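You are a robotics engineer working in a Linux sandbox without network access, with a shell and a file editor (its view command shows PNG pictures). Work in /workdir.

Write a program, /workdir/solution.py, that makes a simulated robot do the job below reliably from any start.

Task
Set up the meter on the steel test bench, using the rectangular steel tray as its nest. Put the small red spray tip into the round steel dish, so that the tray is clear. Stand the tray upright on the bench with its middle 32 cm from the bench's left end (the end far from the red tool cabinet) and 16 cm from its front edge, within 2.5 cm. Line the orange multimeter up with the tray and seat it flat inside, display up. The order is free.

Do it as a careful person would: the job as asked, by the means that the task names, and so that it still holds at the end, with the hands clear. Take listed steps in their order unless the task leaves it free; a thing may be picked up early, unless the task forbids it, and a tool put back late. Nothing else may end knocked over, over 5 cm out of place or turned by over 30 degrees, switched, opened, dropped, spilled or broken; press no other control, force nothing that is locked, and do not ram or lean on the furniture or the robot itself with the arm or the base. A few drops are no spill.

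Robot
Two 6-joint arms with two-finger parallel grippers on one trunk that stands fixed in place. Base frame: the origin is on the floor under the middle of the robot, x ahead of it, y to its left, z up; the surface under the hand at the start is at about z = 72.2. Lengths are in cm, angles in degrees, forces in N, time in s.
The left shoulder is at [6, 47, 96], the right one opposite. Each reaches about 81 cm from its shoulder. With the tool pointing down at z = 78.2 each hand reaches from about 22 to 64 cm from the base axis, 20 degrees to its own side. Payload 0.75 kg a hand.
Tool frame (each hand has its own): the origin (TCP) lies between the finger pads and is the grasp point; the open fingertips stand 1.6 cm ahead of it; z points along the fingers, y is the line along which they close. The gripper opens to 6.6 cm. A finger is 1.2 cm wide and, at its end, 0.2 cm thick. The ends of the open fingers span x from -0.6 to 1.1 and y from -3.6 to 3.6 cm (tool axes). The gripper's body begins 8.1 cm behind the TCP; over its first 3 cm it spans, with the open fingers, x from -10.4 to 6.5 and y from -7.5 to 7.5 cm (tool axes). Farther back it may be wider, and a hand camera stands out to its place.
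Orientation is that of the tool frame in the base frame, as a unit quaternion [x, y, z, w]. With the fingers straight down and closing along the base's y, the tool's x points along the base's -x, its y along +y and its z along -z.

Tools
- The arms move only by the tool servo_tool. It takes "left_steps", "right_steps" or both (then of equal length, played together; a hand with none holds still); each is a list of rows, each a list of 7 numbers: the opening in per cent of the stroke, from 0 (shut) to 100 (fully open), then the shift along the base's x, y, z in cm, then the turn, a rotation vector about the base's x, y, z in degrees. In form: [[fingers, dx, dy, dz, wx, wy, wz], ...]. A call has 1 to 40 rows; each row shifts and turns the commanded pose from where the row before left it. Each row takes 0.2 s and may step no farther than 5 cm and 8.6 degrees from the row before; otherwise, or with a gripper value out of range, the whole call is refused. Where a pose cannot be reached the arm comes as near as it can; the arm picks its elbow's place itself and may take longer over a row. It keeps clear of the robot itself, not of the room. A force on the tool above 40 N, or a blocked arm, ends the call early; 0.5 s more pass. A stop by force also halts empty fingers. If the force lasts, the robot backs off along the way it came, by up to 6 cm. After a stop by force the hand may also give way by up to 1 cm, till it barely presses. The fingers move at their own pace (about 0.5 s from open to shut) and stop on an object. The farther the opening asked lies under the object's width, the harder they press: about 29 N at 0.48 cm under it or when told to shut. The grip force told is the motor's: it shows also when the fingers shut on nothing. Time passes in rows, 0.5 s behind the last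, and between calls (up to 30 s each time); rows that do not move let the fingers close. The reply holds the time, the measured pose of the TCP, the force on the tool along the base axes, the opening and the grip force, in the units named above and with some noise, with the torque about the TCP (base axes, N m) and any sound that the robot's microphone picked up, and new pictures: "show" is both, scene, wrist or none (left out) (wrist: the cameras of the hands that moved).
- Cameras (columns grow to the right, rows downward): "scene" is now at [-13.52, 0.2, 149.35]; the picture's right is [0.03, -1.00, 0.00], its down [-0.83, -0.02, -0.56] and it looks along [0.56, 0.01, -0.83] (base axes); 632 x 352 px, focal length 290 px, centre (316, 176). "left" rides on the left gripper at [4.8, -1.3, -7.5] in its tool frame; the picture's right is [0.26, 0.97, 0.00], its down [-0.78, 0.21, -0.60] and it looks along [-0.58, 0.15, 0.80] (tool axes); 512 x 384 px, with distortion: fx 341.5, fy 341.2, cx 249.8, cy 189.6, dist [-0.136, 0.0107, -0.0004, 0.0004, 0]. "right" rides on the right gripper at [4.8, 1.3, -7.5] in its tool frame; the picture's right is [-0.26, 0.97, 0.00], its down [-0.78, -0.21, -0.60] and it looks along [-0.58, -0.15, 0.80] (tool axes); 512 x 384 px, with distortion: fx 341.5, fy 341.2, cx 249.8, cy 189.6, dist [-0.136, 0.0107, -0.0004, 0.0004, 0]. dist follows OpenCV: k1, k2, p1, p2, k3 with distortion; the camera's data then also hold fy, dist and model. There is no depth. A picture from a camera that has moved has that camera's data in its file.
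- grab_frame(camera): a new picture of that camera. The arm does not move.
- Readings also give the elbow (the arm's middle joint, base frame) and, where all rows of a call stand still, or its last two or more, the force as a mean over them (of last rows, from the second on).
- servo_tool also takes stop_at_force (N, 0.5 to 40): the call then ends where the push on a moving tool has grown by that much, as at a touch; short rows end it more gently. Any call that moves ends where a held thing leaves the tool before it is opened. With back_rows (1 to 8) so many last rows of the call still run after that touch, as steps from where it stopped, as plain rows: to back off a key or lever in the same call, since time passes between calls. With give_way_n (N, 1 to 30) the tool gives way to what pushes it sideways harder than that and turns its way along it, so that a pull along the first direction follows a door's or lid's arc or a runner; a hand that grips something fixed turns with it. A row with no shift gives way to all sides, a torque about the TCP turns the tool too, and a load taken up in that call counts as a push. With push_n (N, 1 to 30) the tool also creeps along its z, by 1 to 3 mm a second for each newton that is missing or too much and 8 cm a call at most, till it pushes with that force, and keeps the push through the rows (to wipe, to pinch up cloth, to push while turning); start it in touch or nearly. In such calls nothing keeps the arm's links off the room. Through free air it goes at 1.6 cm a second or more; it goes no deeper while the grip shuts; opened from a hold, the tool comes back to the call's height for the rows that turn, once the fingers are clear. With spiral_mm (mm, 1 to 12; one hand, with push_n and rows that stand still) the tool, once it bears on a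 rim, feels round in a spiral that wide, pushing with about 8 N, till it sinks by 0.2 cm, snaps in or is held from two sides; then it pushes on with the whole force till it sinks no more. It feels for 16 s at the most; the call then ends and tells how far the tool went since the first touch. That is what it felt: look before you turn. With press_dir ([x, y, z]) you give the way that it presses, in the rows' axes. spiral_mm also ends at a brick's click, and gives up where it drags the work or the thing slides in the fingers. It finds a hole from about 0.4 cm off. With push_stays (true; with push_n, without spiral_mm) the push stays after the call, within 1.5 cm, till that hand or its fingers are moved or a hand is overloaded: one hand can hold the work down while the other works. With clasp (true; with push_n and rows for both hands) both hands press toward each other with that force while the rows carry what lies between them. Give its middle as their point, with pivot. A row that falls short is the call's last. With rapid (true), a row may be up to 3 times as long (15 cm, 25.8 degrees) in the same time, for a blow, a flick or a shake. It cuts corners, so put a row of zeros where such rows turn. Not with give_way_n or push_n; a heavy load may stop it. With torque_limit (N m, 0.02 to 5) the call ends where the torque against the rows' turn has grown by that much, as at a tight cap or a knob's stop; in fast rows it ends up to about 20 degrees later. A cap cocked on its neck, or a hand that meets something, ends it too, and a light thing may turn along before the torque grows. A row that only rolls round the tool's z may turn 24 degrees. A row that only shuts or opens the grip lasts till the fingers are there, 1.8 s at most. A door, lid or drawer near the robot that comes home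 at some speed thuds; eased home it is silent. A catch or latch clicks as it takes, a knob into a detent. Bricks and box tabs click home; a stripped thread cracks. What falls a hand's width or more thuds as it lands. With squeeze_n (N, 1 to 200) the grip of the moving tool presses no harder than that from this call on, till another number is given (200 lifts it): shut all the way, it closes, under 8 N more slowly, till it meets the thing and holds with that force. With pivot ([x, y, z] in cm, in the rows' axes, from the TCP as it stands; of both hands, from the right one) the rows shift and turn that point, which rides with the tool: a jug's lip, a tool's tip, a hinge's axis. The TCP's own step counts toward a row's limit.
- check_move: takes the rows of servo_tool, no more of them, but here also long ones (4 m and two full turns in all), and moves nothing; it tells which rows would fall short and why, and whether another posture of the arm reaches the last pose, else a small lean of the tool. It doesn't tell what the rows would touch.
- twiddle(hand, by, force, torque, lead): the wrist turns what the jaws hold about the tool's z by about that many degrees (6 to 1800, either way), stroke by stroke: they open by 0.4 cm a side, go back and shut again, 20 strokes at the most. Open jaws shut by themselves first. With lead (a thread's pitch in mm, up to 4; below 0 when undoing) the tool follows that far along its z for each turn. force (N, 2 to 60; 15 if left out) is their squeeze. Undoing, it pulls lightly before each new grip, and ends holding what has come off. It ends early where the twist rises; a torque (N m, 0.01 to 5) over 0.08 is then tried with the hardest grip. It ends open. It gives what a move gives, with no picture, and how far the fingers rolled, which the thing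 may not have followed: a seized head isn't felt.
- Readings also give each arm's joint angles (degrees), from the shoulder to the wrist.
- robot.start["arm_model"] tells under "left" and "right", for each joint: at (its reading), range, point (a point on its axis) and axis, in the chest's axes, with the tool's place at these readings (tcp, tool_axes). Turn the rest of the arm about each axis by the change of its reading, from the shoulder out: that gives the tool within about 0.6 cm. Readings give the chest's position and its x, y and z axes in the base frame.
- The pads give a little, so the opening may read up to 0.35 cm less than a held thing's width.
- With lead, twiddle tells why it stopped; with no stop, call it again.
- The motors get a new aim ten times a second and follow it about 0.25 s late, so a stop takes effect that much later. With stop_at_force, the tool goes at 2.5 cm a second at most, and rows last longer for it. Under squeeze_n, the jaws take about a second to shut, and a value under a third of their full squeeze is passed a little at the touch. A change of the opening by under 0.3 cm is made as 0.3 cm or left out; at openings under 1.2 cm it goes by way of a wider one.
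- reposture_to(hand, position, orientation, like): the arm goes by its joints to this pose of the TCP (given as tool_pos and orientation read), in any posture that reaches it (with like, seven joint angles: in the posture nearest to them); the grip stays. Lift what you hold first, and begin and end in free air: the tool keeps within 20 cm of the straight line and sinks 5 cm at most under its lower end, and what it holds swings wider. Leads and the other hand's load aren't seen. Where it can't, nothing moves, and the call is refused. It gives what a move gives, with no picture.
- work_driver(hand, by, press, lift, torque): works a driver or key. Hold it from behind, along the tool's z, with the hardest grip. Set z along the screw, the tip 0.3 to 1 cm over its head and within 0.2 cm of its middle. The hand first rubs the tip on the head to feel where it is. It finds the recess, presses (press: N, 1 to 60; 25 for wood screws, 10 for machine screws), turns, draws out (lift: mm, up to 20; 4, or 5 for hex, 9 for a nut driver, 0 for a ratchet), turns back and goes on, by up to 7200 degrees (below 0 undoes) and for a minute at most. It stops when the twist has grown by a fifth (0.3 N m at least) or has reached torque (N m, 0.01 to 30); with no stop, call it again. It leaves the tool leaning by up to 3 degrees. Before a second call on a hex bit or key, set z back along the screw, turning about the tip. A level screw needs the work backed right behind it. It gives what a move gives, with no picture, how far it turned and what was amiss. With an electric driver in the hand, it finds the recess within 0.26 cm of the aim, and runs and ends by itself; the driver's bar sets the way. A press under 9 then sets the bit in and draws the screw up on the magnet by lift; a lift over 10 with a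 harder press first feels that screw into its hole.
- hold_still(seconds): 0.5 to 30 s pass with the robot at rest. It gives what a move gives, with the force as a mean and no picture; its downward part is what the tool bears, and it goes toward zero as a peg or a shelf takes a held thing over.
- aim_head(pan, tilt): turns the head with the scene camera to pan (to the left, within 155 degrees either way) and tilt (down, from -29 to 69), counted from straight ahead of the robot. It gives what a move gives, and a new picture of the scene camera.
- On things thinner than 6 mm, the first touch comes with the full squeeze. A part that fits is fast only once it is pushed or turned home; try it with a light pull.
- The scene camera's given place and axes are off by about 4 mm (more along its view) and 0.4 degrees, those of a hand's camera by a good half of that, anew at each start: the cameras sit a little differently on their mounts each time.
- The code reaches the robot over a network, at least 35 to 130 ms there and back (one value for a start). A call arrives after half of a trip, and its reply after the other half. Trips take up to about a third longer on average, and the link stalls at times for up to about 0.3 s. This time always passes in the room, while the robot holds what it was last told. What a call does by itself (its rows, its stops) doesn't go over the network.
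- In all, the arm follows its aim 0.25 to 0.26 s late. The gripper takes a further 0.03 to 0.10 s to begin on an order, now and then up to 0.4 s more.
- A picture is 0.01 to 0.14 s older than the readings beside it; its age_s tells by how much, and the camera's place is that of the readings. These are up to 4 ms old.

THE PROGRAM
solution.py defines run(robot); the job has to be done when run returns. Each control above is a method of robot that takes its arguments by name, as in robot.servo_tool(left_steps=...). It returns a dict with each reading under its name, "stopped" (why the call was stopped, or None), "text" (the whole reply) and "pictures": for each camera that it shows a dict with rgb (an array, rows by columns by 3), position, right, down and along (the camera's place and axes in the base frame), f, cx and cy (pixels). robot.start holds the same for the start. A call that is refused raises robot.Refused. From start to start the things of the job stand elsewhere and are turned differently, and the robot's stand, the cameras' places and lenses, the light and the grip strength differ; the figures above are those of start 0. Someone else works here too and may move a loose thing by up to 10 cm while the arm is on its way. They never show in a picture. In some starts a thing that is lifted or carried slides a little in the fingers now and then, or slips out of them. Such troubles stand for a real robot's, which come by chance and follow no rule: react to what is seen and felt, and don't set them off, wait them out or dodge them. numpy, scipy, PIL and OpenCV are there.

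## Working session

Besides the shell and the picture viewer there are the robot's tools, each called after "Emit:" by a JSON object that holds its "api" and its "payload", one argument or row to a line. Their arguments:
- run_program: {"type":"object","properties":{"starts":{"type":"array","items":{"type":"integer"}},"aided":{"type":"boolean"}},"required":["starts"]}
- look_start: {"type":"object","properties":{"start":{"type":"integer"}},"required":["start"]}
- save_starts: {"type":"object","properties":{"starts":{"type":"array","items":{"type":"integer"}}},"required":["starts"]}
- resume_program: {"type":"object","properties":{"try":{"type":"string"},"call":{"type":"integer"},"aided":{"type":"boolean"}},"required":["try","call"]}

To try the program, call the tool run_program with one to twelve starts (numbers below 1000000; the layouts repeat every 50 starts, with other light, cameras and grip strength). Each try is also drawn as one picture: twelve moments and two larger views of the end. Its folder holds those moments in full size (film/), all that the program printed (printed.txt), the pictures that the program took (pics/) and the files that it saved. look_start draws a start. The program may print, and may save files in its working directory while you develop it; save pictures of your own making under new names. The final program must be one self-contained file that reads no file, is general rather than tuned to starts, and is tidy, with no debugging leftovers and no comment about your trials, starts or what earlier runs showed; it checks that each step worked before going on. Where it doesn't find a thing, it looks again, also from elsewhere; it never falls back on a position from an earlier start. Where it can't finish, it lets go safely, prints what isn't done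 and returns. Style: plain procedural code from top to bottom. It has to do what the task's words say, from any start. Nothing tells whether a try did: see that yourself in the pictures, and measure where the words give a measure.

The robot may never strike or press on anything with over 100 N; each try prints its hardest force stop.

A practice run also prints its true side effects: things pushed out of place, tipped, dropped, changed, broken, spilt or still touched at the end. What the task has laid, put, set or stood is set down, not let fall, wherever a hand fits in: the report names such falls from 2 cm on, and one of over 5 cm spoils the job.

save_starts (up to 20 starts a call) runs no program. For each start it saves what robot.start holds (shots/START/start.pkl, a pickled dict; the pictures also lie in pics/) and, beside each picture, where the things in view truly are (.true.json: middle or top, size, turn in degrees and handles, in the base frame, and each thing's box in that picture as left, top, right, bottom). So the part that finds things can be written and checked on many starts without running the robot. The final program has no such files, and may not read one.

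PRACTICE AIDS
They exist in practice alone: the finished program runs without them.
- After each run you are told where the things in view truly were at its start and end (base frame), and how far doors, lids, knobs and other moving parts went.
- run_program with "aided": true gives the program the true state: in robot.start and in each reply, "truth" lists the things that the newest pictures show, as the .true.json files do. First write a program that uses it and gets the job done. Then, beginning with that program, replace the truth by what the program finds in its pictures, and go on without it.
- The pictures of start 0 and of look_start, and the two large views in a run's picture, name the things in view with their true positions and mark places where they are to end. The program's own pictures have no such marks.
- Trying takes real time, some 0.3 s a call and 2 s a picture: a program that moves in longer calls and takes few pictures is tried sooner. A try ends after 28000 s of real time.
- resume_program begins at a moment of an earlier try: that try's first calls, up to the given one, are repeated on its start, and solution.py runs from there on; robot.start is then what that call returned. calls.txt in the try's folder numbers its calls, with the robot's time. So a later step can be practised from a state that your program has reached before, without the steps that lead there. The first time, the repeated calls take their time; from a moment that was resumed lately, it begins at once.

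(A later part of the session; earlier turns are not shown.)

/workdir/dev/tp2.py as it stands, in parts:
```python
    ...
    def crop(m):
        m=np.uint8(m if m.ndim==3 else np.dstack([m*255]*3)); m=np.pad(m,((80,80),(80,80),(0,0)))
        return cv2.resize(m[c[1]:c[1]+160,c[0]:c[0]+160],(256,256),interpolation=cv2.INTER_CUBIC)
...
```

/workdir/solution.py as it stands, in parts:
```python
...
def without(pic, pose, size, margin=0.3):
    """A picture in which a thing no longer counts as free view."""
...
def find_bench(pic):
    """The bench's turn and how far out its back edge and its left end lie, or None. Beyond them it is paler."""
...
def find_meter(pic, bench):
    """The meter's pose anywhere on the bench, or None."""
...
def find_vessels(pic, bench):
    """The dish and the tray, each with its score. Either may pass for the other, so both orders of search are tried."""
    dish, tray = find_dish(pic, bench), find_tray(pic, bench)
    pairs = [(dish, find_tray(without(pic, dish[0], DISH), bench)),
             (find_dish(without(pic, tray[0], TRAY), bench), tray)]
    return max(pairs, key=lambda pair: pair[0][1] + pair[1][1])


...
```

Emit:
{"api": "run_program", "payload": {
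  "starts": [40,41,42,43,44,45,46,47,48,49]
}}

```text
start 40: the program ran to its end; ended at 219 s after 77 calls; force stops 0; side effects: none; picture: runs/059_start40/film.png
truly, at the start (base frame, cm): red spray tip middle [37.2, 22.0, 74.0], turned -90.0 degrees; parts dish top [53.1, 4.6, 73.6], turned -74.0 degrees; steel drip tray middle [37.2, 22.0, 73.9], turned -90.0 degrees; the steel test bench top [37.0, 15.0, 72.2], turned -90.0 degrees; orange multimeter middle [31.9, -21.6, 75.0], turned -9.0 degrees; drip tray top [37.2, 22.0, 72.6], turned -90.0 degrees; steel parts dish middle [53.1, 4.6, 74.3], turned -74.0 degrees; drive isolator middle [68.6, -11.1, 120.9], turned to 0.0 degrees (shut 0.0, open 90.0)
truly, at the end (base frame, cm): red spray tip middle [53.1, 4.3, 75.0], turned -77.0 degrees; parts dish top [53.1, 4.6, 73.6], turned -74.0 degrees; steel drip tray middle [32.4, 9.7, 73.9], turned -90.0 degrees; the steel test bench top [37.0, 15.0, 72.2], turned -90.0 degrees; orange multimeter middle [32.4, 9.7, 75.4], turned -90.0 degrees; motor shaft middle [27.8, -59.4, 83.5], turned to 0.0 degrees (shut 0.0, open 360.0); brass hose nipple middle [22.0, -36.2, 73.9], turned -50.0 degrees; brass hose union middle [41.2, -39.4, 73.7], turned -110.0 degrees; black spray gun middle [50.5, -23.7, 73.8], turned -80.0 degrees; speed dial of the drive middle [67.5, -59.6, 113.9], turned to 0.0 degrees (shut 0.0, open 240.0)
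truly, parts that move: drive isolator turns from 0 (shut) to 90 (open) degrees: 0 at the start, 0 to 0 on the way, 0 at the end; motor shaft turns from 0 (shut) to 360 (open) degrees: 0 at the start, 0 to 0 on the way, 0 at the end; speed dial of the drive turns from 0 (shut) to 240 (open) degrees: 0 at the start, 0 to 0 on the way, 0 at the end
Done.

start 41: the program ran to its end; ended at 233 s after 80 calls; force stops 0; side effects: none; picture: runs/059_start41/film.png
truly, at the start (base frame, cm): red spray tip middle [47.0, 19.8, 74.0], turned -90.0 degrees; parts dish top [65.3, 8.3, 73.6], turned -90.0 degrees; steel drip tray middle [47.0, 19.8, 73.9], turned -90.0 degrees; the steel test bench top [52.0, 10.0, 72.2], turned -90.0 degrees; orange multimeter middle [37.6, -14.1, 75.0], turned -120.0 degrees; drip tray top [47.0, 19.8, 72.6], turned -90.0 degrees; steel parts dish middle [65.3, 8.3, 74.3], turned -90.0 degrees; brass hose nipple middle [37.0, -41.2, 73.9], turned -50.0 degrees
truly, at the end (base frame, cm): red spray tip middle [64.0, 9.9, 75.0], turned -49.0 degrees; parts dish top [65.3, 8.3, 73.6], turned -90.0 degrees; steel drip tray middle [46.9, 4.7, 73.9], turned -90.0 degrees; the steel test bench top [52.0, 10.0, 72.2], turned -90.0 degrees; orange multimeter middle [46.9, 4.6, 75.4], turned -90.0 degrees; brass hose nipple middle [37.0, -41.2, 73.9], turned -50.0 degrees; motor shaft middle [42.8, -64.4, 83.5], turned to 0.0 degrees (shut 0.0, open 360.0); brass hose union middle [51.0, -41.6, 73.7], turned -110.0 degrees
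truly, parts that move: motor shaft turns from 0 (shut) to 360 (open) degrees: 0 at the start, 0 to 0 on the way, 0 at the end
Done.

start 42: the program ran to its end; ended at 256 s after 88 calls; force stops 0; side effects: none; picture: runs/059_start42/film.png
truly, at the start (base frame, cm): red spray tip middle [40.2, 22.0, 74.0], turned -90.0 degrees; parts dish top [60.2, 7.0, 73.6], turned -90.0 degrees; steel drip tray middle [40.2, 22.0, 73.9], turned -90.0 degrees; the steel test bench top [37.0, 15.0, 72.2], turned -90.0 degrees; orange multimeter middle [28.8, -13.0, 75.0], turned 174.0 degrees; drip tray top [40.2, 22.0, 72.6], turned -90.0 degrees; black spray gun middle [53.5, -23.7, 73.8], turned -80.0 degrees; brass hose nipple middle [22.0, -36.2, 73.9], turned -50.0 degrees; steel parts dish middle [60.2, 7.0, 74.3], turned -90.0 degrees; drive isolator middle [68.6, -11.1, 120.9], turned to 0.0 degrees (shut 0.0, open 90.0); brass hose union middle [44.2, -39.4, 73.7], turned -110.0 degrees; black filter housing middle [70.2, -18.3, 76.6], turned -90.0 degrees
truly, at the end (base frame, cm): red spray tip middle [60.6, 8.7, 75.0], turned -131.0 degrees; parts dish top [60.2, 7.0, 73.6], turned -90.0 degrees; steel drip tray middle [31.6, 10.2, 73.9], turned -90.0 degrees; the steel test bench top [37.0, 15.0, 72.2], turned -90.0 degrees; orange multimeter middle [31.7, 10.2, 75.4], turned 91.0 degrees; motor shaft middle [27.8, -59.4, 83.5], turned to 0.0 degrees (shut 0.0, open 360.0); brass hose union middle [44.2, -39.4, 73.7], turned -110.0 degrees; speed dial of the drive middle [67.5, -59.6, 113.9], turned to 0.0 degrees (shut 0.0, open 240.0)
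truly, parts that move: drive isolator turns from 0 (shut) to 90 (open) degrees: 0 at the start, 0 to 0 on the way, 0 at the end; motor shaft turns from 0 (shut) to 360 (open) degrees: 0 at the start, 0 to 0 on the way, 0 at the end; speed dial of the drive turns from 0 (shut) to 240 (open) degrees: 0 at the start, 0 to 0 on the way, 0 at the end
Done.

start 43: the program ran to its end; ended at 202 s after 69 calls; force stops 0; side effects: none; picture: runs/059_start43/film.png
truly, at the start (base frame, cm): red spray tip middle [40.5, 22.0, 74.0], turned -90.0 degrees; parts dish top [60.5, 7.0, 73.6], turned -90.0 degrees; steel drip tray middle [40.5, 22.0, 73.9], turned -90.0 degrees; the steel test bench top [37.0, 15.0, 72.2], turned -90.0 degrees; orange multimeter middle [35.0, -18.5, 75.0], turned -23.0 degrees; drip tray top [40.5, 22.0, 72.6], turned -90.0 degrees; steel parts dish middle [60.5, 7.0, 74.3], turned -90.0 degrees; drive isolator middle [68.6, -11.1, 120.9], turned to 0.0 degrees (shut 0.0, open 90.0)
truly, at the end (base frame, cm): red spray tip middle [60.5, 6.8, 75.0], turned -26.0 degrees; parts dish top [60.5, 7.0, 73.6], turned -90.0 degrees; steel drip tray middle [32.0, 9.8, 73.9], turned -89.0 degrees; the steel test bench top [37.0, 15.0, 72.2], turned -90.0 degrees; orange multimeter middle [32.0, 9.8, 75.4], turned -89.0 degrees; motor shaft middle [27.8, -59.4, 83.5], turned to 0.0 degrees (shut 0.0, open 360.0); brass hose union middle [44.5, -39.4, 73.7], turned -110.0 degrees; speed dial of the drive middle [67.5, -59.6, 113.9], turned to 0.0 degrees (shut 0.0, open 240.0)
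truly, parts that move: drive isolator turns from 0 (shut) to 90 (open) degrees: 0 at the start, 0 to 0 on the way, 0 at the end; motor shaft turns from 0 (shut) to 360 (open) degrees: 0 at the start, 0 to 0 on the way, 0 at the end; speed dial of the drive turns from 0 (shut) to 240 (open) degrees: 0 at the start, 0 to 0 on the way, 0 at the end
Done.

start 44: the program ran to its end; ended at 260 s after 88 calls; force stops 0; side effects: none; picture: runs/059_start44/film.png
truly, at the start (base frame, cm): red spray tip middle [42.0, 21.7, 74.0], turned -90.0 degrees; parts dish top [63.1, 17.2, 73.6], turned -97.0 degrees; steel drip tray middle [42.0, 21.7, 73.9], turned -90.0 degrees; the steel test bench top [47.0, 10.0, 72.2], turned -90.0 degrees; orange multimeter middle [37.7, -12.4, 75.0], turned -5.0 degrees; drip tray top [42.0, 21.7, 72.6], turned -90.0 degrees; steel parts dish middle [63.1, 17.2, 74.3], turned -97.0 degrees; black spray gun middle [55.3, -24.0, 73.8], turned -80.0 degrees; brass hose nipple middle [32.0, -41.2, 73.9], turned -50.0 degrees; brass hose union middle [46.0, -39.7, 73.7], turned -110.0 degrees
truly, at the end (base frame, cm): red spray tip middle [61.9, 18.3, 75.0], turned -68.0 degrees; parts dish top [63.1, 17.2, 73.6], turned -97.0 degrees; steel drip tray middle [42.2, 4.7, 73.9], turned -90.0 degrees; the steel test bench top [47.0, 10.0, 72.2], turned -90.0 degrees; orange multimeter middle [42.0, 4.8, 75.4], turned -90.0 degrees; brass hose nipple middle [32.0, -41.2, 73.9], turned -50.0 degrees; motor shaft middle [37.8, -64.4, 83.5], turned to 0.0 degrees (shut 0.0, open 360.0); brass hose union middle [46.0, -39.7, 73.7], turned -110.0 degrees
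truly, parts that move: motor shaft turns from 0 (shut) to 360 (open) degrees: 0 at the start, 0 to 0 on the way, 0 at the end
Done.

start 45: the program ran to its end; ended at 236 s after 83 calls; force stops 0; side effects: none; picture: runs/059_start45/film.png
truly, at the start (base frame, cm): red spray tip middle [35.2, 22.0, 74.0], turned -90.0 degrees; parts dish top [53.7, 3.0, 73.6], turned 83.0 degrees; steel drip tray middle [35.2, 22.0, 73.9], turned -90.0 degrees; the steel test bench top [37.0, 15.0, 72.2], turned -90.0 degrees; orange multimeter middle [27.9, -14.5, 75.0], turned -157.0 degrees; drip tray top [35.2, 22.0, 72.6], turned -90.0 degrees; steel parts dish middle [53.7, 3.0, 74.3], turned 83.0 degrees; drive isolator middle [68.6, -11.1, 120.9], turned to 0.0 degrees (shut 0.0, open 90.0); black spray gun middle [48.5, -23.7, 73.8], turned -80.0 degrees; black filter housing middle [65.2, -18.3, 76.6], turned -90.0 degrees; brass hose nipple middle [22.0, -36.2, 73.9], turned -50.0 degrees
truly, at the end (base frame, cm): red spray tip middle [52.5, 4.9, 75.0], turned -32.0 degrees; parts dish top [53.7, 3.0, 73.6], turned 83.0 degrees; steel drip tray middle [31.7, 9.9, 73.9], turned -91.0 degrees; the steel test bench top [37.0, 15.0, 72.2], turned -90.0 degrees; orange multimeter middle [32.0, 9.9, 75.4], turned -90.0 degrees; motor shaft middle [27.8, -59.4, 83.5], turned to 0.0 degrees (shut 0.0, open 360.0); brass hose union middle [39.2, -39.4, 73.7], turned -110.0 degrees; black spray gun middle [48.5, -23.7, 73.8], turned -80.0 degrees; speed dial of the drive middle [67.5, -59.6, 113.9], turned to 0.0 degrees (shut 0.0, open 240.0)
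truly, parts that move: drive isolator turns from 0 (shut) to 90 (open) degrees: 0 at the start, 0 to 0 on the way, 0 at the end; motor shaft turns from 0 (shut) to 360 (open) degrees: 0 at the start, 0 to 0 on the way, 0 at the end; speed dial of the drive turns from 0 (shut) to 240 (open) degrees: 0 at the start, 0 to 0 on the way, 0 at the end
Done.

start 46: the program ran to its end; ended at 238 s after 80 calls; force stops 0; side effects: none; picture: runs/059_start46/film.png
truly, at the start (base frame, cm): red spray tip middle [39.0, 22.0, 74.0], turned -90.0 degrees; parts dish top [59.0, 7.0, 73.6], turned -90.0 degrees; steel drip tray middle [39.0, 22.0, 73.9], turned -90.0 degrees; the steel test bench top [37.0, 15.0, 72.2], turned -90.0 degrees; orange multimeter middle [33.5, -14.9, 75.0], turned -30.0 degrees; drip tray top [39.0, 22.0, 72.6], turned -90.0 degrees; drive isolator middle [68.6, -11.1, 120.9], turned to 0.0 degrees (shut 0.0, open 90.0); brass hose nipple middle [22.0, -36.2, 73.9], turned -50.0 degrees; steel parts dish middle [59.0, 7.0, 74.3], turned -90.0 degrees
truly, at the end (base frame, cm): red spray tip middle [58.7, 6.8, 75.0], turned -26.0 degrees; parts dish top [59.0, 7.0, 73.6], turned -90.0 degrees; steel drip tray middle [31.7, 9.6, 73.9], turned -90.0 degrees; the steel test bench top [37.0, 15.0, 72.2], turned -90.0 degrees; orange multimeter middle [31.6, 9.6, 75.4], turned -89.0 degrees; motor shaft middle [27.8, -59.4, 83.5], turned to 0.0 degrees (shut 0.0, open 360.0); brass hose union middle [43.0, -39.4, 73.7], turned -110.0 degrees; black spray gun middle [52.3, -23.7, 73.8], turned -80.0 degrees; speed dial of the drive middle [67.5, -59.6, 113.9], turned to 0.0 degrees (shut 0.0, open 240.0)
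truly, parts that move: drive isolator turns from 0 (shut) to 90 (open) degrees: 0 at the start, 0 to 0 on the way, 0 at the end; motor shaft turns from 0 (shut) to 360 (open) degrees: 0 at the start, 0 to 0 on the way, 0 at the end; speed dial of the drive turns from 0 (shut) to 240 (open) degrees: 0 at the start, 0 to 0 on the way, 0 at the end; run key of the drive slides from 0 (shut) to 4 (open) mm: -0 at the start, -0 to -0 on the way, -0 at the end
Done.

start 47: the program ran to its end; ended at 179 s after 65 calls; force stops 0; side effects: none; picture: runs/059_start47/film.png
truly, at the start (base frame, cm): red spray tip middle [42.0, 21.2, 74.0], turned -90.0 degrees; parts dish top [61.3, 12.8, 73.6], turned 7.0 degrees; steel drip tray middle [42.0, 21.2, 73.9], turned -90.0 degrees; the steel test bench top [47.0, 10.0, 72.2], turned -90.0 degrees; orange multimeter middle [34.1, -13.8, 75.0], turned 97.0 degrees; drip tray top [42.0, 21.2, 72.6], turned -90.0 degrees; steel parts dish middle [61.3, 12.8, 74.3], turned 7.0 degrees; black spray gun middle [55.3, -24.5, 73.8], turned -80.0 degrees; brass hose nipple middle [32.0, -41.2, 73.9], turned -50.0 degrees; brass hose union middle [46.0, -40.2, 73.7], turned -110.0 degrees
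truly, at the end (base frame, cm): red spray tip middle [61.6, 12.8, 75.0], turned -57.0 degrees; parts dish top [61.3, 12.8, 73.6], turned 7.0 degrees; steel drip tray middle [42.0, 4.9, 73.9], turned -90.0 degrees; the steel test bench top [47.0, 10.0, 72.2], turned -90.0 degrees; orange multimeter middle [41.8, 4.8, 75.4], turned 90.0 degrees; brass hose nipple middle [32.0, -41.2, 73.9], turned -50.0 degrees; motor shaft middle [37.8, -64.4, 83.5], turned to 0.0 degrees (shut 0.0, open 360.0); brass hose union middle [46.0, -40.2, 73.7], turned -110.0 degrees
truly, parts that move: motor shaft turns from 0 (shut) to 360 (open) degrees: 0 at the start, 0 to 0 on the way, 0 at the end
Done.

start 48: the program ran to its end; ended at 215 s after 77 calls; force stops 0; side effects: none; picture: runs/059_start48/film.png
truly, at the start (base frame, cm): red spray tip middle [37.0, 11.7, 74.0], turned -90.0 degrees; parts dish top [56.9, 0.6, 73.6], turned -176.0 degrees; steel drip tray middle [37.0, 11.7, 73.9], turned -90.0 degrees; the steel test bench top [42.0, 10.0, 72.2], turned -90.0 degrees; orange multimeter middle [29.1, -17.5, 75.0], turned -119.0 degrees; drip tray top [37.0, 11.7, 72.6], turned -90.0 degrees; steel parts dish middle [56.9, 0.6, 74.3], turned -176.0 degrees; brass hose nipple middle [27.0, -41.2, 73.9], turned -50.0 degrees; black spray gun middle [50.3, -33.9, 73.8], turned -80.0 degrees; black filter housing middle [67.0, -28.6, 76.6], turned -90.0 degrees
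truly, at the end (base frame, cm): red spray tip middle [57.0, 0.3, 75.0], turned -33.0 degrees; parts dish top [56.9, 0.6, 73.6], turned -176.0 degrees; steel drip tray middle [36.8, 5.0, 73.9], turned -90.0 degrees; the steel test bench top [42.0, 10.0, 72.2], turned -90.0 degrees; orange multimeter middle [36.7, 5.2, 75.4], turned -90.0 degrees; brass hose nipple middle [27.0, -41.2, 73.9], turned -50.0 degrees; motor shaft middle [32.8, -64.4, 83.5], turned to 0.0 degrees (shut 0.0, open 360.0); brass hose union middle [41.0, -49.6, 73.7], turned -110.0 degrees; black spray gun middle [50.3, -33.9, 73.8], turned -80.0 degrees
truly, parts that move: motor shaft turns from 0 (shut) to 360 (open) degrees: 0 at the start, 0 to 0 on the way, 0 at the end
Done.

start 49: the program ran to its end; ended at 263 s after 93 calls; force stops 0; side effects: none; picture: runs/059_start49/film.png
truly, at the start (base frame, cm): red spray tip middle [40.0, 22.0, 74.0], turned -90.0 degrees; parts dish top [60.0, 7.0, 73.6], turned -90.0 degrees; steel drip tray middle [40.0, 22.0, 73.9], turned -90.0 degrees; the steel test bench top [37.0, 15.0, 72.2], turned -90.0 degrees; orange multimeter middle [33.9, -7.7, 75.0], turned 31.0 degrees; drip tray top [40.0, 22.0, 72.6], turned -90.0 degrees; steel parts dish middle [60.0, 7.0, 74.3], turned -90.0 degrees; drive isolator middle [68.6, -11.1, 120.9], turned to 0.0 degrees (shut 0.0, open 90.0)
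truly, at the end (base frame, cm): red spray tip middle [60.2, 6.9, 75.0], turned -26.0 degrees; parts dish top [60.0, 7.0, 73.6], turned -90.0 degrees; steel drip tray middle [32.0, 9.5, 73.9], turned -90.0 degrees; the steel test bench top [37.0, 15.0, 72.2], turned -90.0 degrees; orange multimeter middle [32.3, 9.5, 75.4], turned 90.0 degrees; motor shaft middle [27.8, -59.4, 83.5], turned to 0.0 degrees (shut 0.0, open 360.0); brass hose union middle [44.0, -39.4, 73.7], turned -110.0 degrees; speed dial of the drive middle [67.5, -59.6, 113.9], turned to 0.0 degrees (shut 0.0, open 240.0)
truly, parts that move: drive isolator turns from 0 (shut) to 90 (open) degrees: 0 at the start, 0 to 0 on the way, 0 at the end; motor shaft turns from 0 (shut) to 360 (open) degrees: 0 at the start, 0 to 0 on the way, 0 at the end; speed dial of the drive turns from 0 (shut) to 240 (open) degrees: 0 at the start, 0 to 0 on the way, 0 at the end
Done.
```

```bash
cd /workdir; python3 - <<'E'
import numpy as np
R={40:((32.4,9.7),(37,15),(53.1,4.3),(53.1,4.6),(32.4,9.7),-90,-90),
41:((46.9,4.7),(52,10),(64.0,9.9),(65.3,8.3),(46.9,4.6),-90,-90),
42:((31.6,10.2),(37,15),(60.6,8.7),(60.2,7),(31.7,10.2),-90,91),
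43:((32.0,9.8),(37,15),(60.5,6.8),(60.5,7),(32,9.8),-89,-89),
44:((42.2,4.7),(47,10),(61.9,18.3),(63.1,17.2),(42,4.8),-90,-90),
45:((31.7,9.9),(37,15),(52.5,4.9),(53.7,3),(32,9.9),-91,-90),
46:((31.7,9.6),(37,15),(58.7,6.8),(59,7),(31.6,9.6),-90,-89),
47:((42.0,4.9),(47,10),(61.6,12.8),(61.3,12.8),(41.8,4.8),-90,90),
48:((36.8,5.0),(42,10),(57,0.3),(56.9,0.6),(36.7,5.2),-90,-90),
49:((32.0,9.5),(37,15),(60.2,6.9),(60,7),(32.3,9.5),-90,90)}
n=np.linalg.norm
for s,(t,b,tip,d,m,a,c) in R.items():
    print(s,'tray off %.2f'%n(np.subtract(t,b)+5),'tip from dish middle %.1f'%n(np.subtract(tip,d)),'meter off tray %.2f'%n(np.subtract(m,t)),'turn',(a-c+90)%180-90)
E
cat runs/059_start4*/printed.txt; ls runs/059_start40 runs/059_start40/film; ls runs/059_start40/pics | tail -8
python3 - <<'E'
from PIL import Image, ImageDraw
import glob
W=Image.new('RGB',(5*384,4*288))
for i,s in enumerate(range(40,50)):
    sc=sorted(glob.glob(f'/workdir/runs/059_start{s}/pics/*scene*.png'))[-1]
    lf=sorted(glob.glob(f'/workdir/runs/059_start{s}/pics/*left*.png'))[-1]
    a=Image.open(sc).convert('RGB').crop((220,85,400,220)).resize((384,288),Image.LANCZOS)
    b=Image.open(lf).convert('RGB').resize((384,288),Image.LANCZOS)
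    ImageDraw.Draw(a).text((4,4),str(s),fill=(255,255,0))
    W.paste(a,(i%5*384,i//5*576)); W.paste(b,(i%5*384,i//5*576+288))
W.save('/workdir/viz/final_ends.png')
E
```

```text
40 tray off 0.50 tip from dish middle 0.3 meter off tray 0.00 turn 0
41 tray off 0.32 tip from dish middle 2.1 meter off tray 0.10 turn 0
42 tray off 0.45 tip from dish middle 1.7 meter off tray 0.10 turn -1
43 tray off 0.20 tip from dish middle 0.2 meter off tray 0.00 turn 0
44 tray off 0.36 tip from dish middle 1.6 meter off tray 0.22 turn 0
45 tray off 0.32 tip from dish middle 2.2 meter off tray 0.30 turn -1
46 tray off 0.50 tip from dish middle 0.4 meter off tray 0.10 turn -1
47 tray off 0.10 tip from dish middle 0.3 meter off tray 0.22 turn 0
48 tray off 0.20 tip from dish middle 0.3 meter off tray 0.22 turn 0
49 tray off 0.50 tip from dish middle 0.2 meter off tray 0.30 turn 0
Done.
Done.
Done.
Done.
Done.
Done.
Done.
Done.
Done.
Done.
runs/059_start40:
calls.txt
film
film.png
pics
printed.txt
solution.py

runs/059_start40/film:
00_0s.png
01_16s.png
02_35s.png
03_59s.png
04_74s.png
05_94s.png
06_109s.png
07_129s.png
08_146s.png
09_160s.png
10_194s.png
11_219s.png
087_left.json
087_left.png
087_right.json
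087_right.png
094_scene.json
094_scene.png
095_left.json
095_left.png
```

View /workdir/viz/final_ends.png

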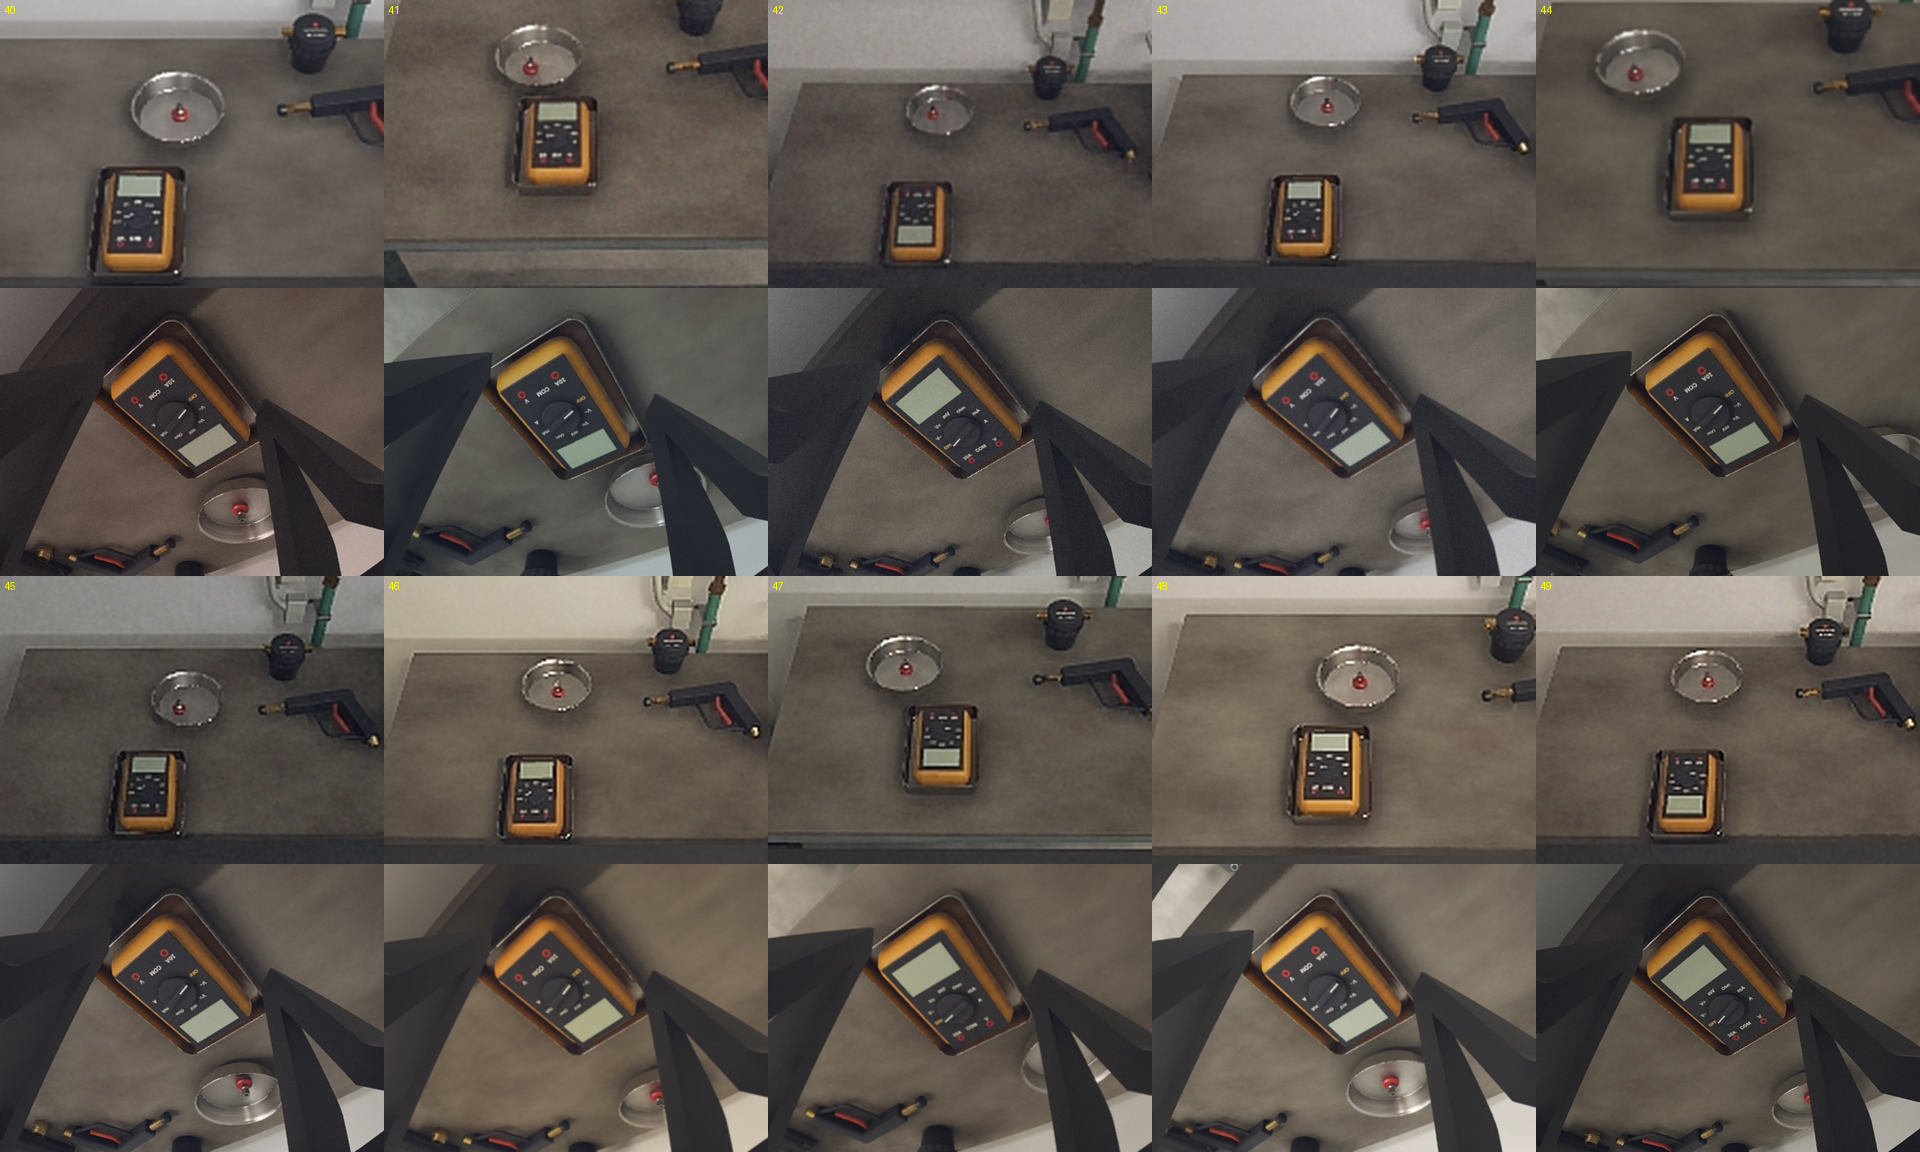

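```bash
cd /workdir; head -40 runs/059_start49/calls.txt | cut -c1-220; cmp solution.py runs/059_start49/solution.py && echo same; for s in 40 41 42 43 44 45 46 47 48 49; do echo $s $(grep -c aim_head runs/059_start$s/calls.txt); done
```

```text
1 3.4 s servo_tool
2 4.6 s aim_head
3 14.0 s servo_tool
4 17.6 s servo_tool
5 23.3 s servo_tool
6 24.4 s aim_head
7 32.9 s servo_tool
8 37.5 s servo_tool
9 39.5 s servo_tool
10 41.5 s servo_tool
11 45.9 s servo_tool
12 47.8 s servo_tool
13 53.6 s servo_tool
14 54.7 s aim_head
15 63.3 s servo_tool
16 67.4 s servo_tool
17 69.4 s servo_tool
18 71.4 s servo_tool
19 75.0 s servo_tool
20 76.8 s servo_tool
21 82.7 s servo_tool
22 83.7 s aim_head
23 90.8 s servo_tool
24 93.6 s servo_tool
25 95.6 s servo_tool
26 97.6 s servo_tool
27 100.4 s servo_tool
28 102.2 s servo_tool
29 106.7 s servo_tool
30 107.8 s aim_head
31 114.2 s servo_tool
32 117.6 s servo_tool
33 119.8 s servo_tool
34 121.4 s servo_tool
35 125.0 s servo_tool
36 126.2 s servo_tool
37 127.8 s servo_tool
38 129.4 s servo_tool
39 132.8 s servo_tool
40 133.9 s aim_head
same
40 8
41 8
42 8
43 7
44 9
45 8
46 8
47 6
48 8
49 9
```

```bash
cd /workdir; python3 - <<'E'
import glob,re
from PIL import Image, ImageDraw
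ab=[]
for s in range(40,50):
    L=[l.split() for l in open(f'runs/059_start{s}/calls.txt')]
    idx=[i for i,l in enumerate(L) if 'aim_head' in l]
    n=[b-a-1 for a,b in zip(idx,idx[1:]+[len(L)])]
    print(s,n,{l[3] for l in L}, len(glob.glob(f'runs/059_start{s}/pics/*scene.png')))
E
python3 - <<'E'
L=[l.split() for l in open('/workdir/runs/058_start336/calls.txt')]
idx=[i for i,l in enumerate(L) if 'aim_head' in l]
print('reference (no retries)',[b-a-1 for a,b in zip(idx,idx[1:]+[len(L)])])
E
```

```text
40 [3, 7, 7, 7, 9, 13, 20, 2] {'servo_tool', 'aim_head'} 16
41 [7, 7, 7, 7, 9, 13, 19, 2] {'servo_tool', 'aim_head'} 16
42 [7, 7, 7, 9, 10, 15, 22, 2] {'servo_tool', 'aim_head'} 16
43 [3, 7, 7, 9, 13, 20, 2] {'servo_tool', 'aim_head'} 14
44 [7, 7, 7, 7, 7, 9, 13, 19, 2] {'servo_tool', 'aim_head'} 18
45 [7, 7, 7, 9, 13, 9, 20, 2] {'servo_tool', 'aim_head'} 15
46 [7, 7, 7, 7, 9, 13, 19, 2] {'servo_tool', 'aim_head'} 16
47 [7, 7, 9, 13, 20, 2] {'servo_tool', 'aim_head'} 12
48 [3, 7, 7, 7, 9, 13, 20, 2] {'servo_tool', 'aim_head'} 16
49 [3, 7, 7, 7, 9, 13, 15, 20, 2] {'servo_tool', 'aim_head'} 17
reference (no retries) [7, 7, 7, 7, 9, 13, 19, 2]
```

```bash
cd /workdir; python3 - <<'E'
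import glob
from PIL import Image, ImageDraw
rows=[]
for s in (40,43,48,42,45,49):
    fs=sorted(glob.glob(f'runs/059_start{s}/pics/*scene.png'))
    print(s,[f.split('/')[-1][:3] for f in fs])
    rows.append((s,fs))
W=Image.new('RGB',(9*220,7*180))
def put(f,s,c,r):
    a=Image.open(f).convert('RGB').crop((215,85,415,249)).resize((220,180),Image.LANCZOS)
    ImageDraw.Draw(a).text((4,4),'%d %s'%(s,f.split('/')[-1][:3]),fill=(255,255,0)); W.paste(a,(c*220,r*180))
for k,(s,fs) in enumerate(rows[:3]):
    for j in range(3): put(fs[j+1],s,3*k+j,0)
for k,(s,fs) in enumerate(rows[3:]):
    for j,f in enumerate(fs): put(f,s,j%9,1+2*k+j//9)
W.save('viz/retries.png')
E
ls runs/059_start42/pics | grep png | tr '\n' ' '; echo; ls runs/059_start49/pics | grep png | tr '\n' ' '; echo;  ls runs/059_start45/pics | grep png | tr '\n' ' '
```

```text
40 ['000', '002', '005', '007', '010', '018', '021', '028', '031', '039', '052', '061', '062', '063', '069', '094']
43 ['000', '002', '005', '007', '010', '018', '021', '029', '043', '052', '053', '054', '060', '086']
48 ['000', '002', '005', '007', '010', '018', '021', '029', '032', '040', '053', '062', '063', '064', '070', '095']
42 ['000', '002', '005', '013', '016', '024', '027', '035', '049', '056', '063', '074', '075', '076', '082', '109']
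45 ['000', '002', '005', '013', '016', '024', '027', '035', '049', '058', '059', '060', '066', '078', '103']
49 ['000', '002', '005', '008', '011', '019', '022', '030', '033', '041', '054', '063', '064', '065', '071', '090', '114']
000_left.png 000_right.png 000_scene.png 002_scene.png 003_right.png 005_right.png 005_scene.png 013_scene.png 014_right.png 016_right.png 016_scene.png 024_scene.png 025_right.png 027_right.png 027_scene.png 035_scene.png 036_left.png 038_left.png 049_scene.png 050_left.png 052_left.png 054_right.png 056_right.png 056_scene.png 063_scene.png 064_left.png 067_left.png 068_left.png 069_left.png 074_scene.png 075_scene.png 076_scene.png 079_left.png 082_scene.png 083_left.png 086_left.png 086_right.png 087_left.png 087_right.png 088_left.png 088_right.png 095_left.png 095_right.png 101_left.png 101_right.png 102_left.png 102_right.png 109_scene.png 110_left.png 
000_left.png 000_right.png 000_scene.png 002_scene.png 003_left.png 005_left.png 005_scene.png 008_scene.png 009_right.png 011_right.png 011_scene.png 019_scene.png 020_left.png 022_left.png 022_scene.png 030_scene.png 031_right.png 033_right.png 033_scene.png 041_scene.png 042_left.png 044_left.png 054_scene.png 055_left.png 057_left.png 058_left.png 063_scene.png 064_scene.png 065_scene.png 068_left.png 071_scene.png 072_left.png 072_right.png 073_left.png 073_right.png 075_left.png 075_right.png 081_left.png 081_right.png 090_scene.png 091_left.png 091_right.png 092_left.png 092_right.png 094_left.png 094_right.png 100_left.png 100_right.png 106_left.png 106_right.png 107_left.png 107_right.png 114_scene.png 115_left.png 
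000_left.png 000_right.png 000_scene.png 002_scene.png 003_right.png 005_right.png 005_scene.png 013_scene.png 014_left.png 016_left.png 016_scene.png 024_scene.png 025_right.png 027_right.png 027_scene.png 035_scene.png 036_left.png 038_left.png 049_scene.png 050_left.png 052_left.png 053_left.png 058_scene.png 059_scene.png 060_scene.png 063_left.png 066_scene.png 067_left.png 068_left.png 078_scene.png 079_left.png 079_right.png 080_left.png 080_right.png 082_left.png 082_right.png 088_left.png 088_right.png 094_left.png 094_right.png 096_left.png 096_right.png 103_scene.png 104_left.png 
```

View /workdir/viz/retries.png

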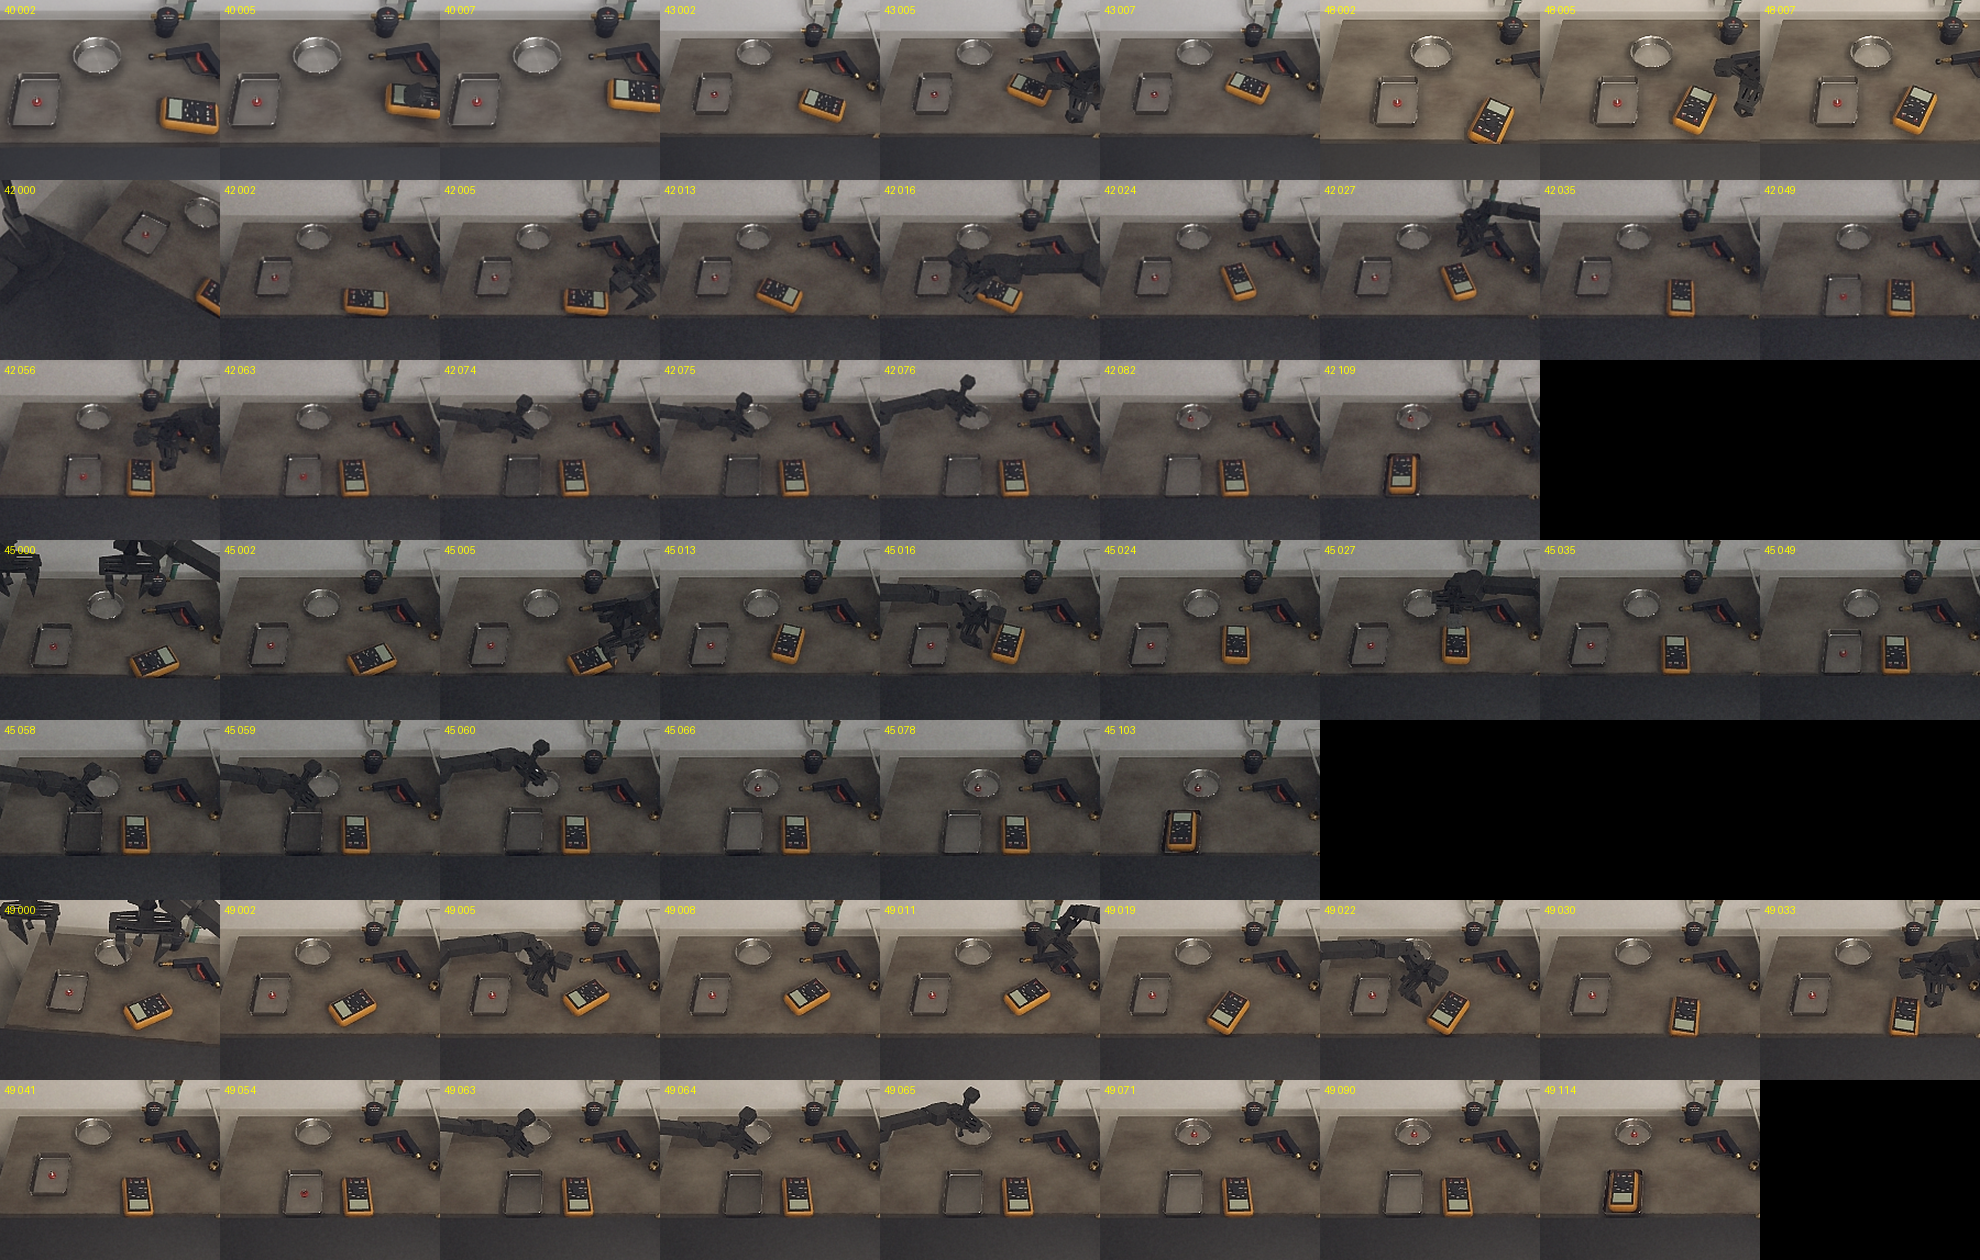

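```bash
cd /workdir; python3 - <<'E'
from PIL import Image, ImageDraw
F=[(49,'075_left'),(49,'081_left'),(49,'081_right'),(49,'100_left'),(45,'052_left'),(45,'053_left'),(49,'058_left'),(42,'069_left')]
W=Image.new('RGB',(4*448,3*336))
for k,(s,n) in enumerate(F):
    a=Image.open(f'runs/059_start{s}/pics/{n}.png').convert('RGB').resize((448,336))
    ImageDraw.Draw(a).text((4,4),f'{s} {n}',fill=(255,255,0)); W.paste(a,(k%4*448,k//4*336))
for k,n in enumerate(('049','058','066','078')):
    a=Image.open(f'runs/059_start45/pics/{n}_scene.png').convert('RGB').crop((240,140,360,230)).resize((448,336),Image.LANCZOS)
    ImageDraw.Draw(a).text((4,4),f'45 {n}',fill=(255,255,0)); W.paste(a,(k*448,672))
W.save('viz/retries2.png')
E
python3 - <<'E'
import json,numpy as np,sys
from PIL import Image
sys.path.insert(0,'/workdir')
import solution as S
np.set_printoptions(precision=1,suppress=True)
def load(s,n):
    j=json.load(open(f'/workdir/runs/059_start{s}/pics/{n}.json')); 
    p={k:(np.array(v) if isinstance(v,list) else v) for k,v in j.items()}
    p['rgb']=np.array(Image.open(f'/workdir/runs/059_start{s}/pics/{n}.png').convert('RGB')); p['free']=np.ones(p['rgb'].shape[:2],np.float32)
    return p
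print(load(45,'049_scene').keys())
for n in ('049','066','078'):
    p=load(45,n+'_scene')
    try:
        b=S.find_bench(p); m=S.find_meter(p,b); d,t=S.find_vessels(S.without(p,m,S.METER),b); print(n,t[0])
    except Exception as e: print(e)
E
```

```text
dict_keys(['position', 'right', 'down', 'along', 'f', 'cx', 'cy', 'age_s', 'rgb', 'free'])
049 [31.9 10.  72.2 90.4 -0.   0. ]
066 [32.8  9.6 72.2 90.8 -0.  -0. ]
078 [31.8 10.2 72.2 90.4 -0.   0. ]
```

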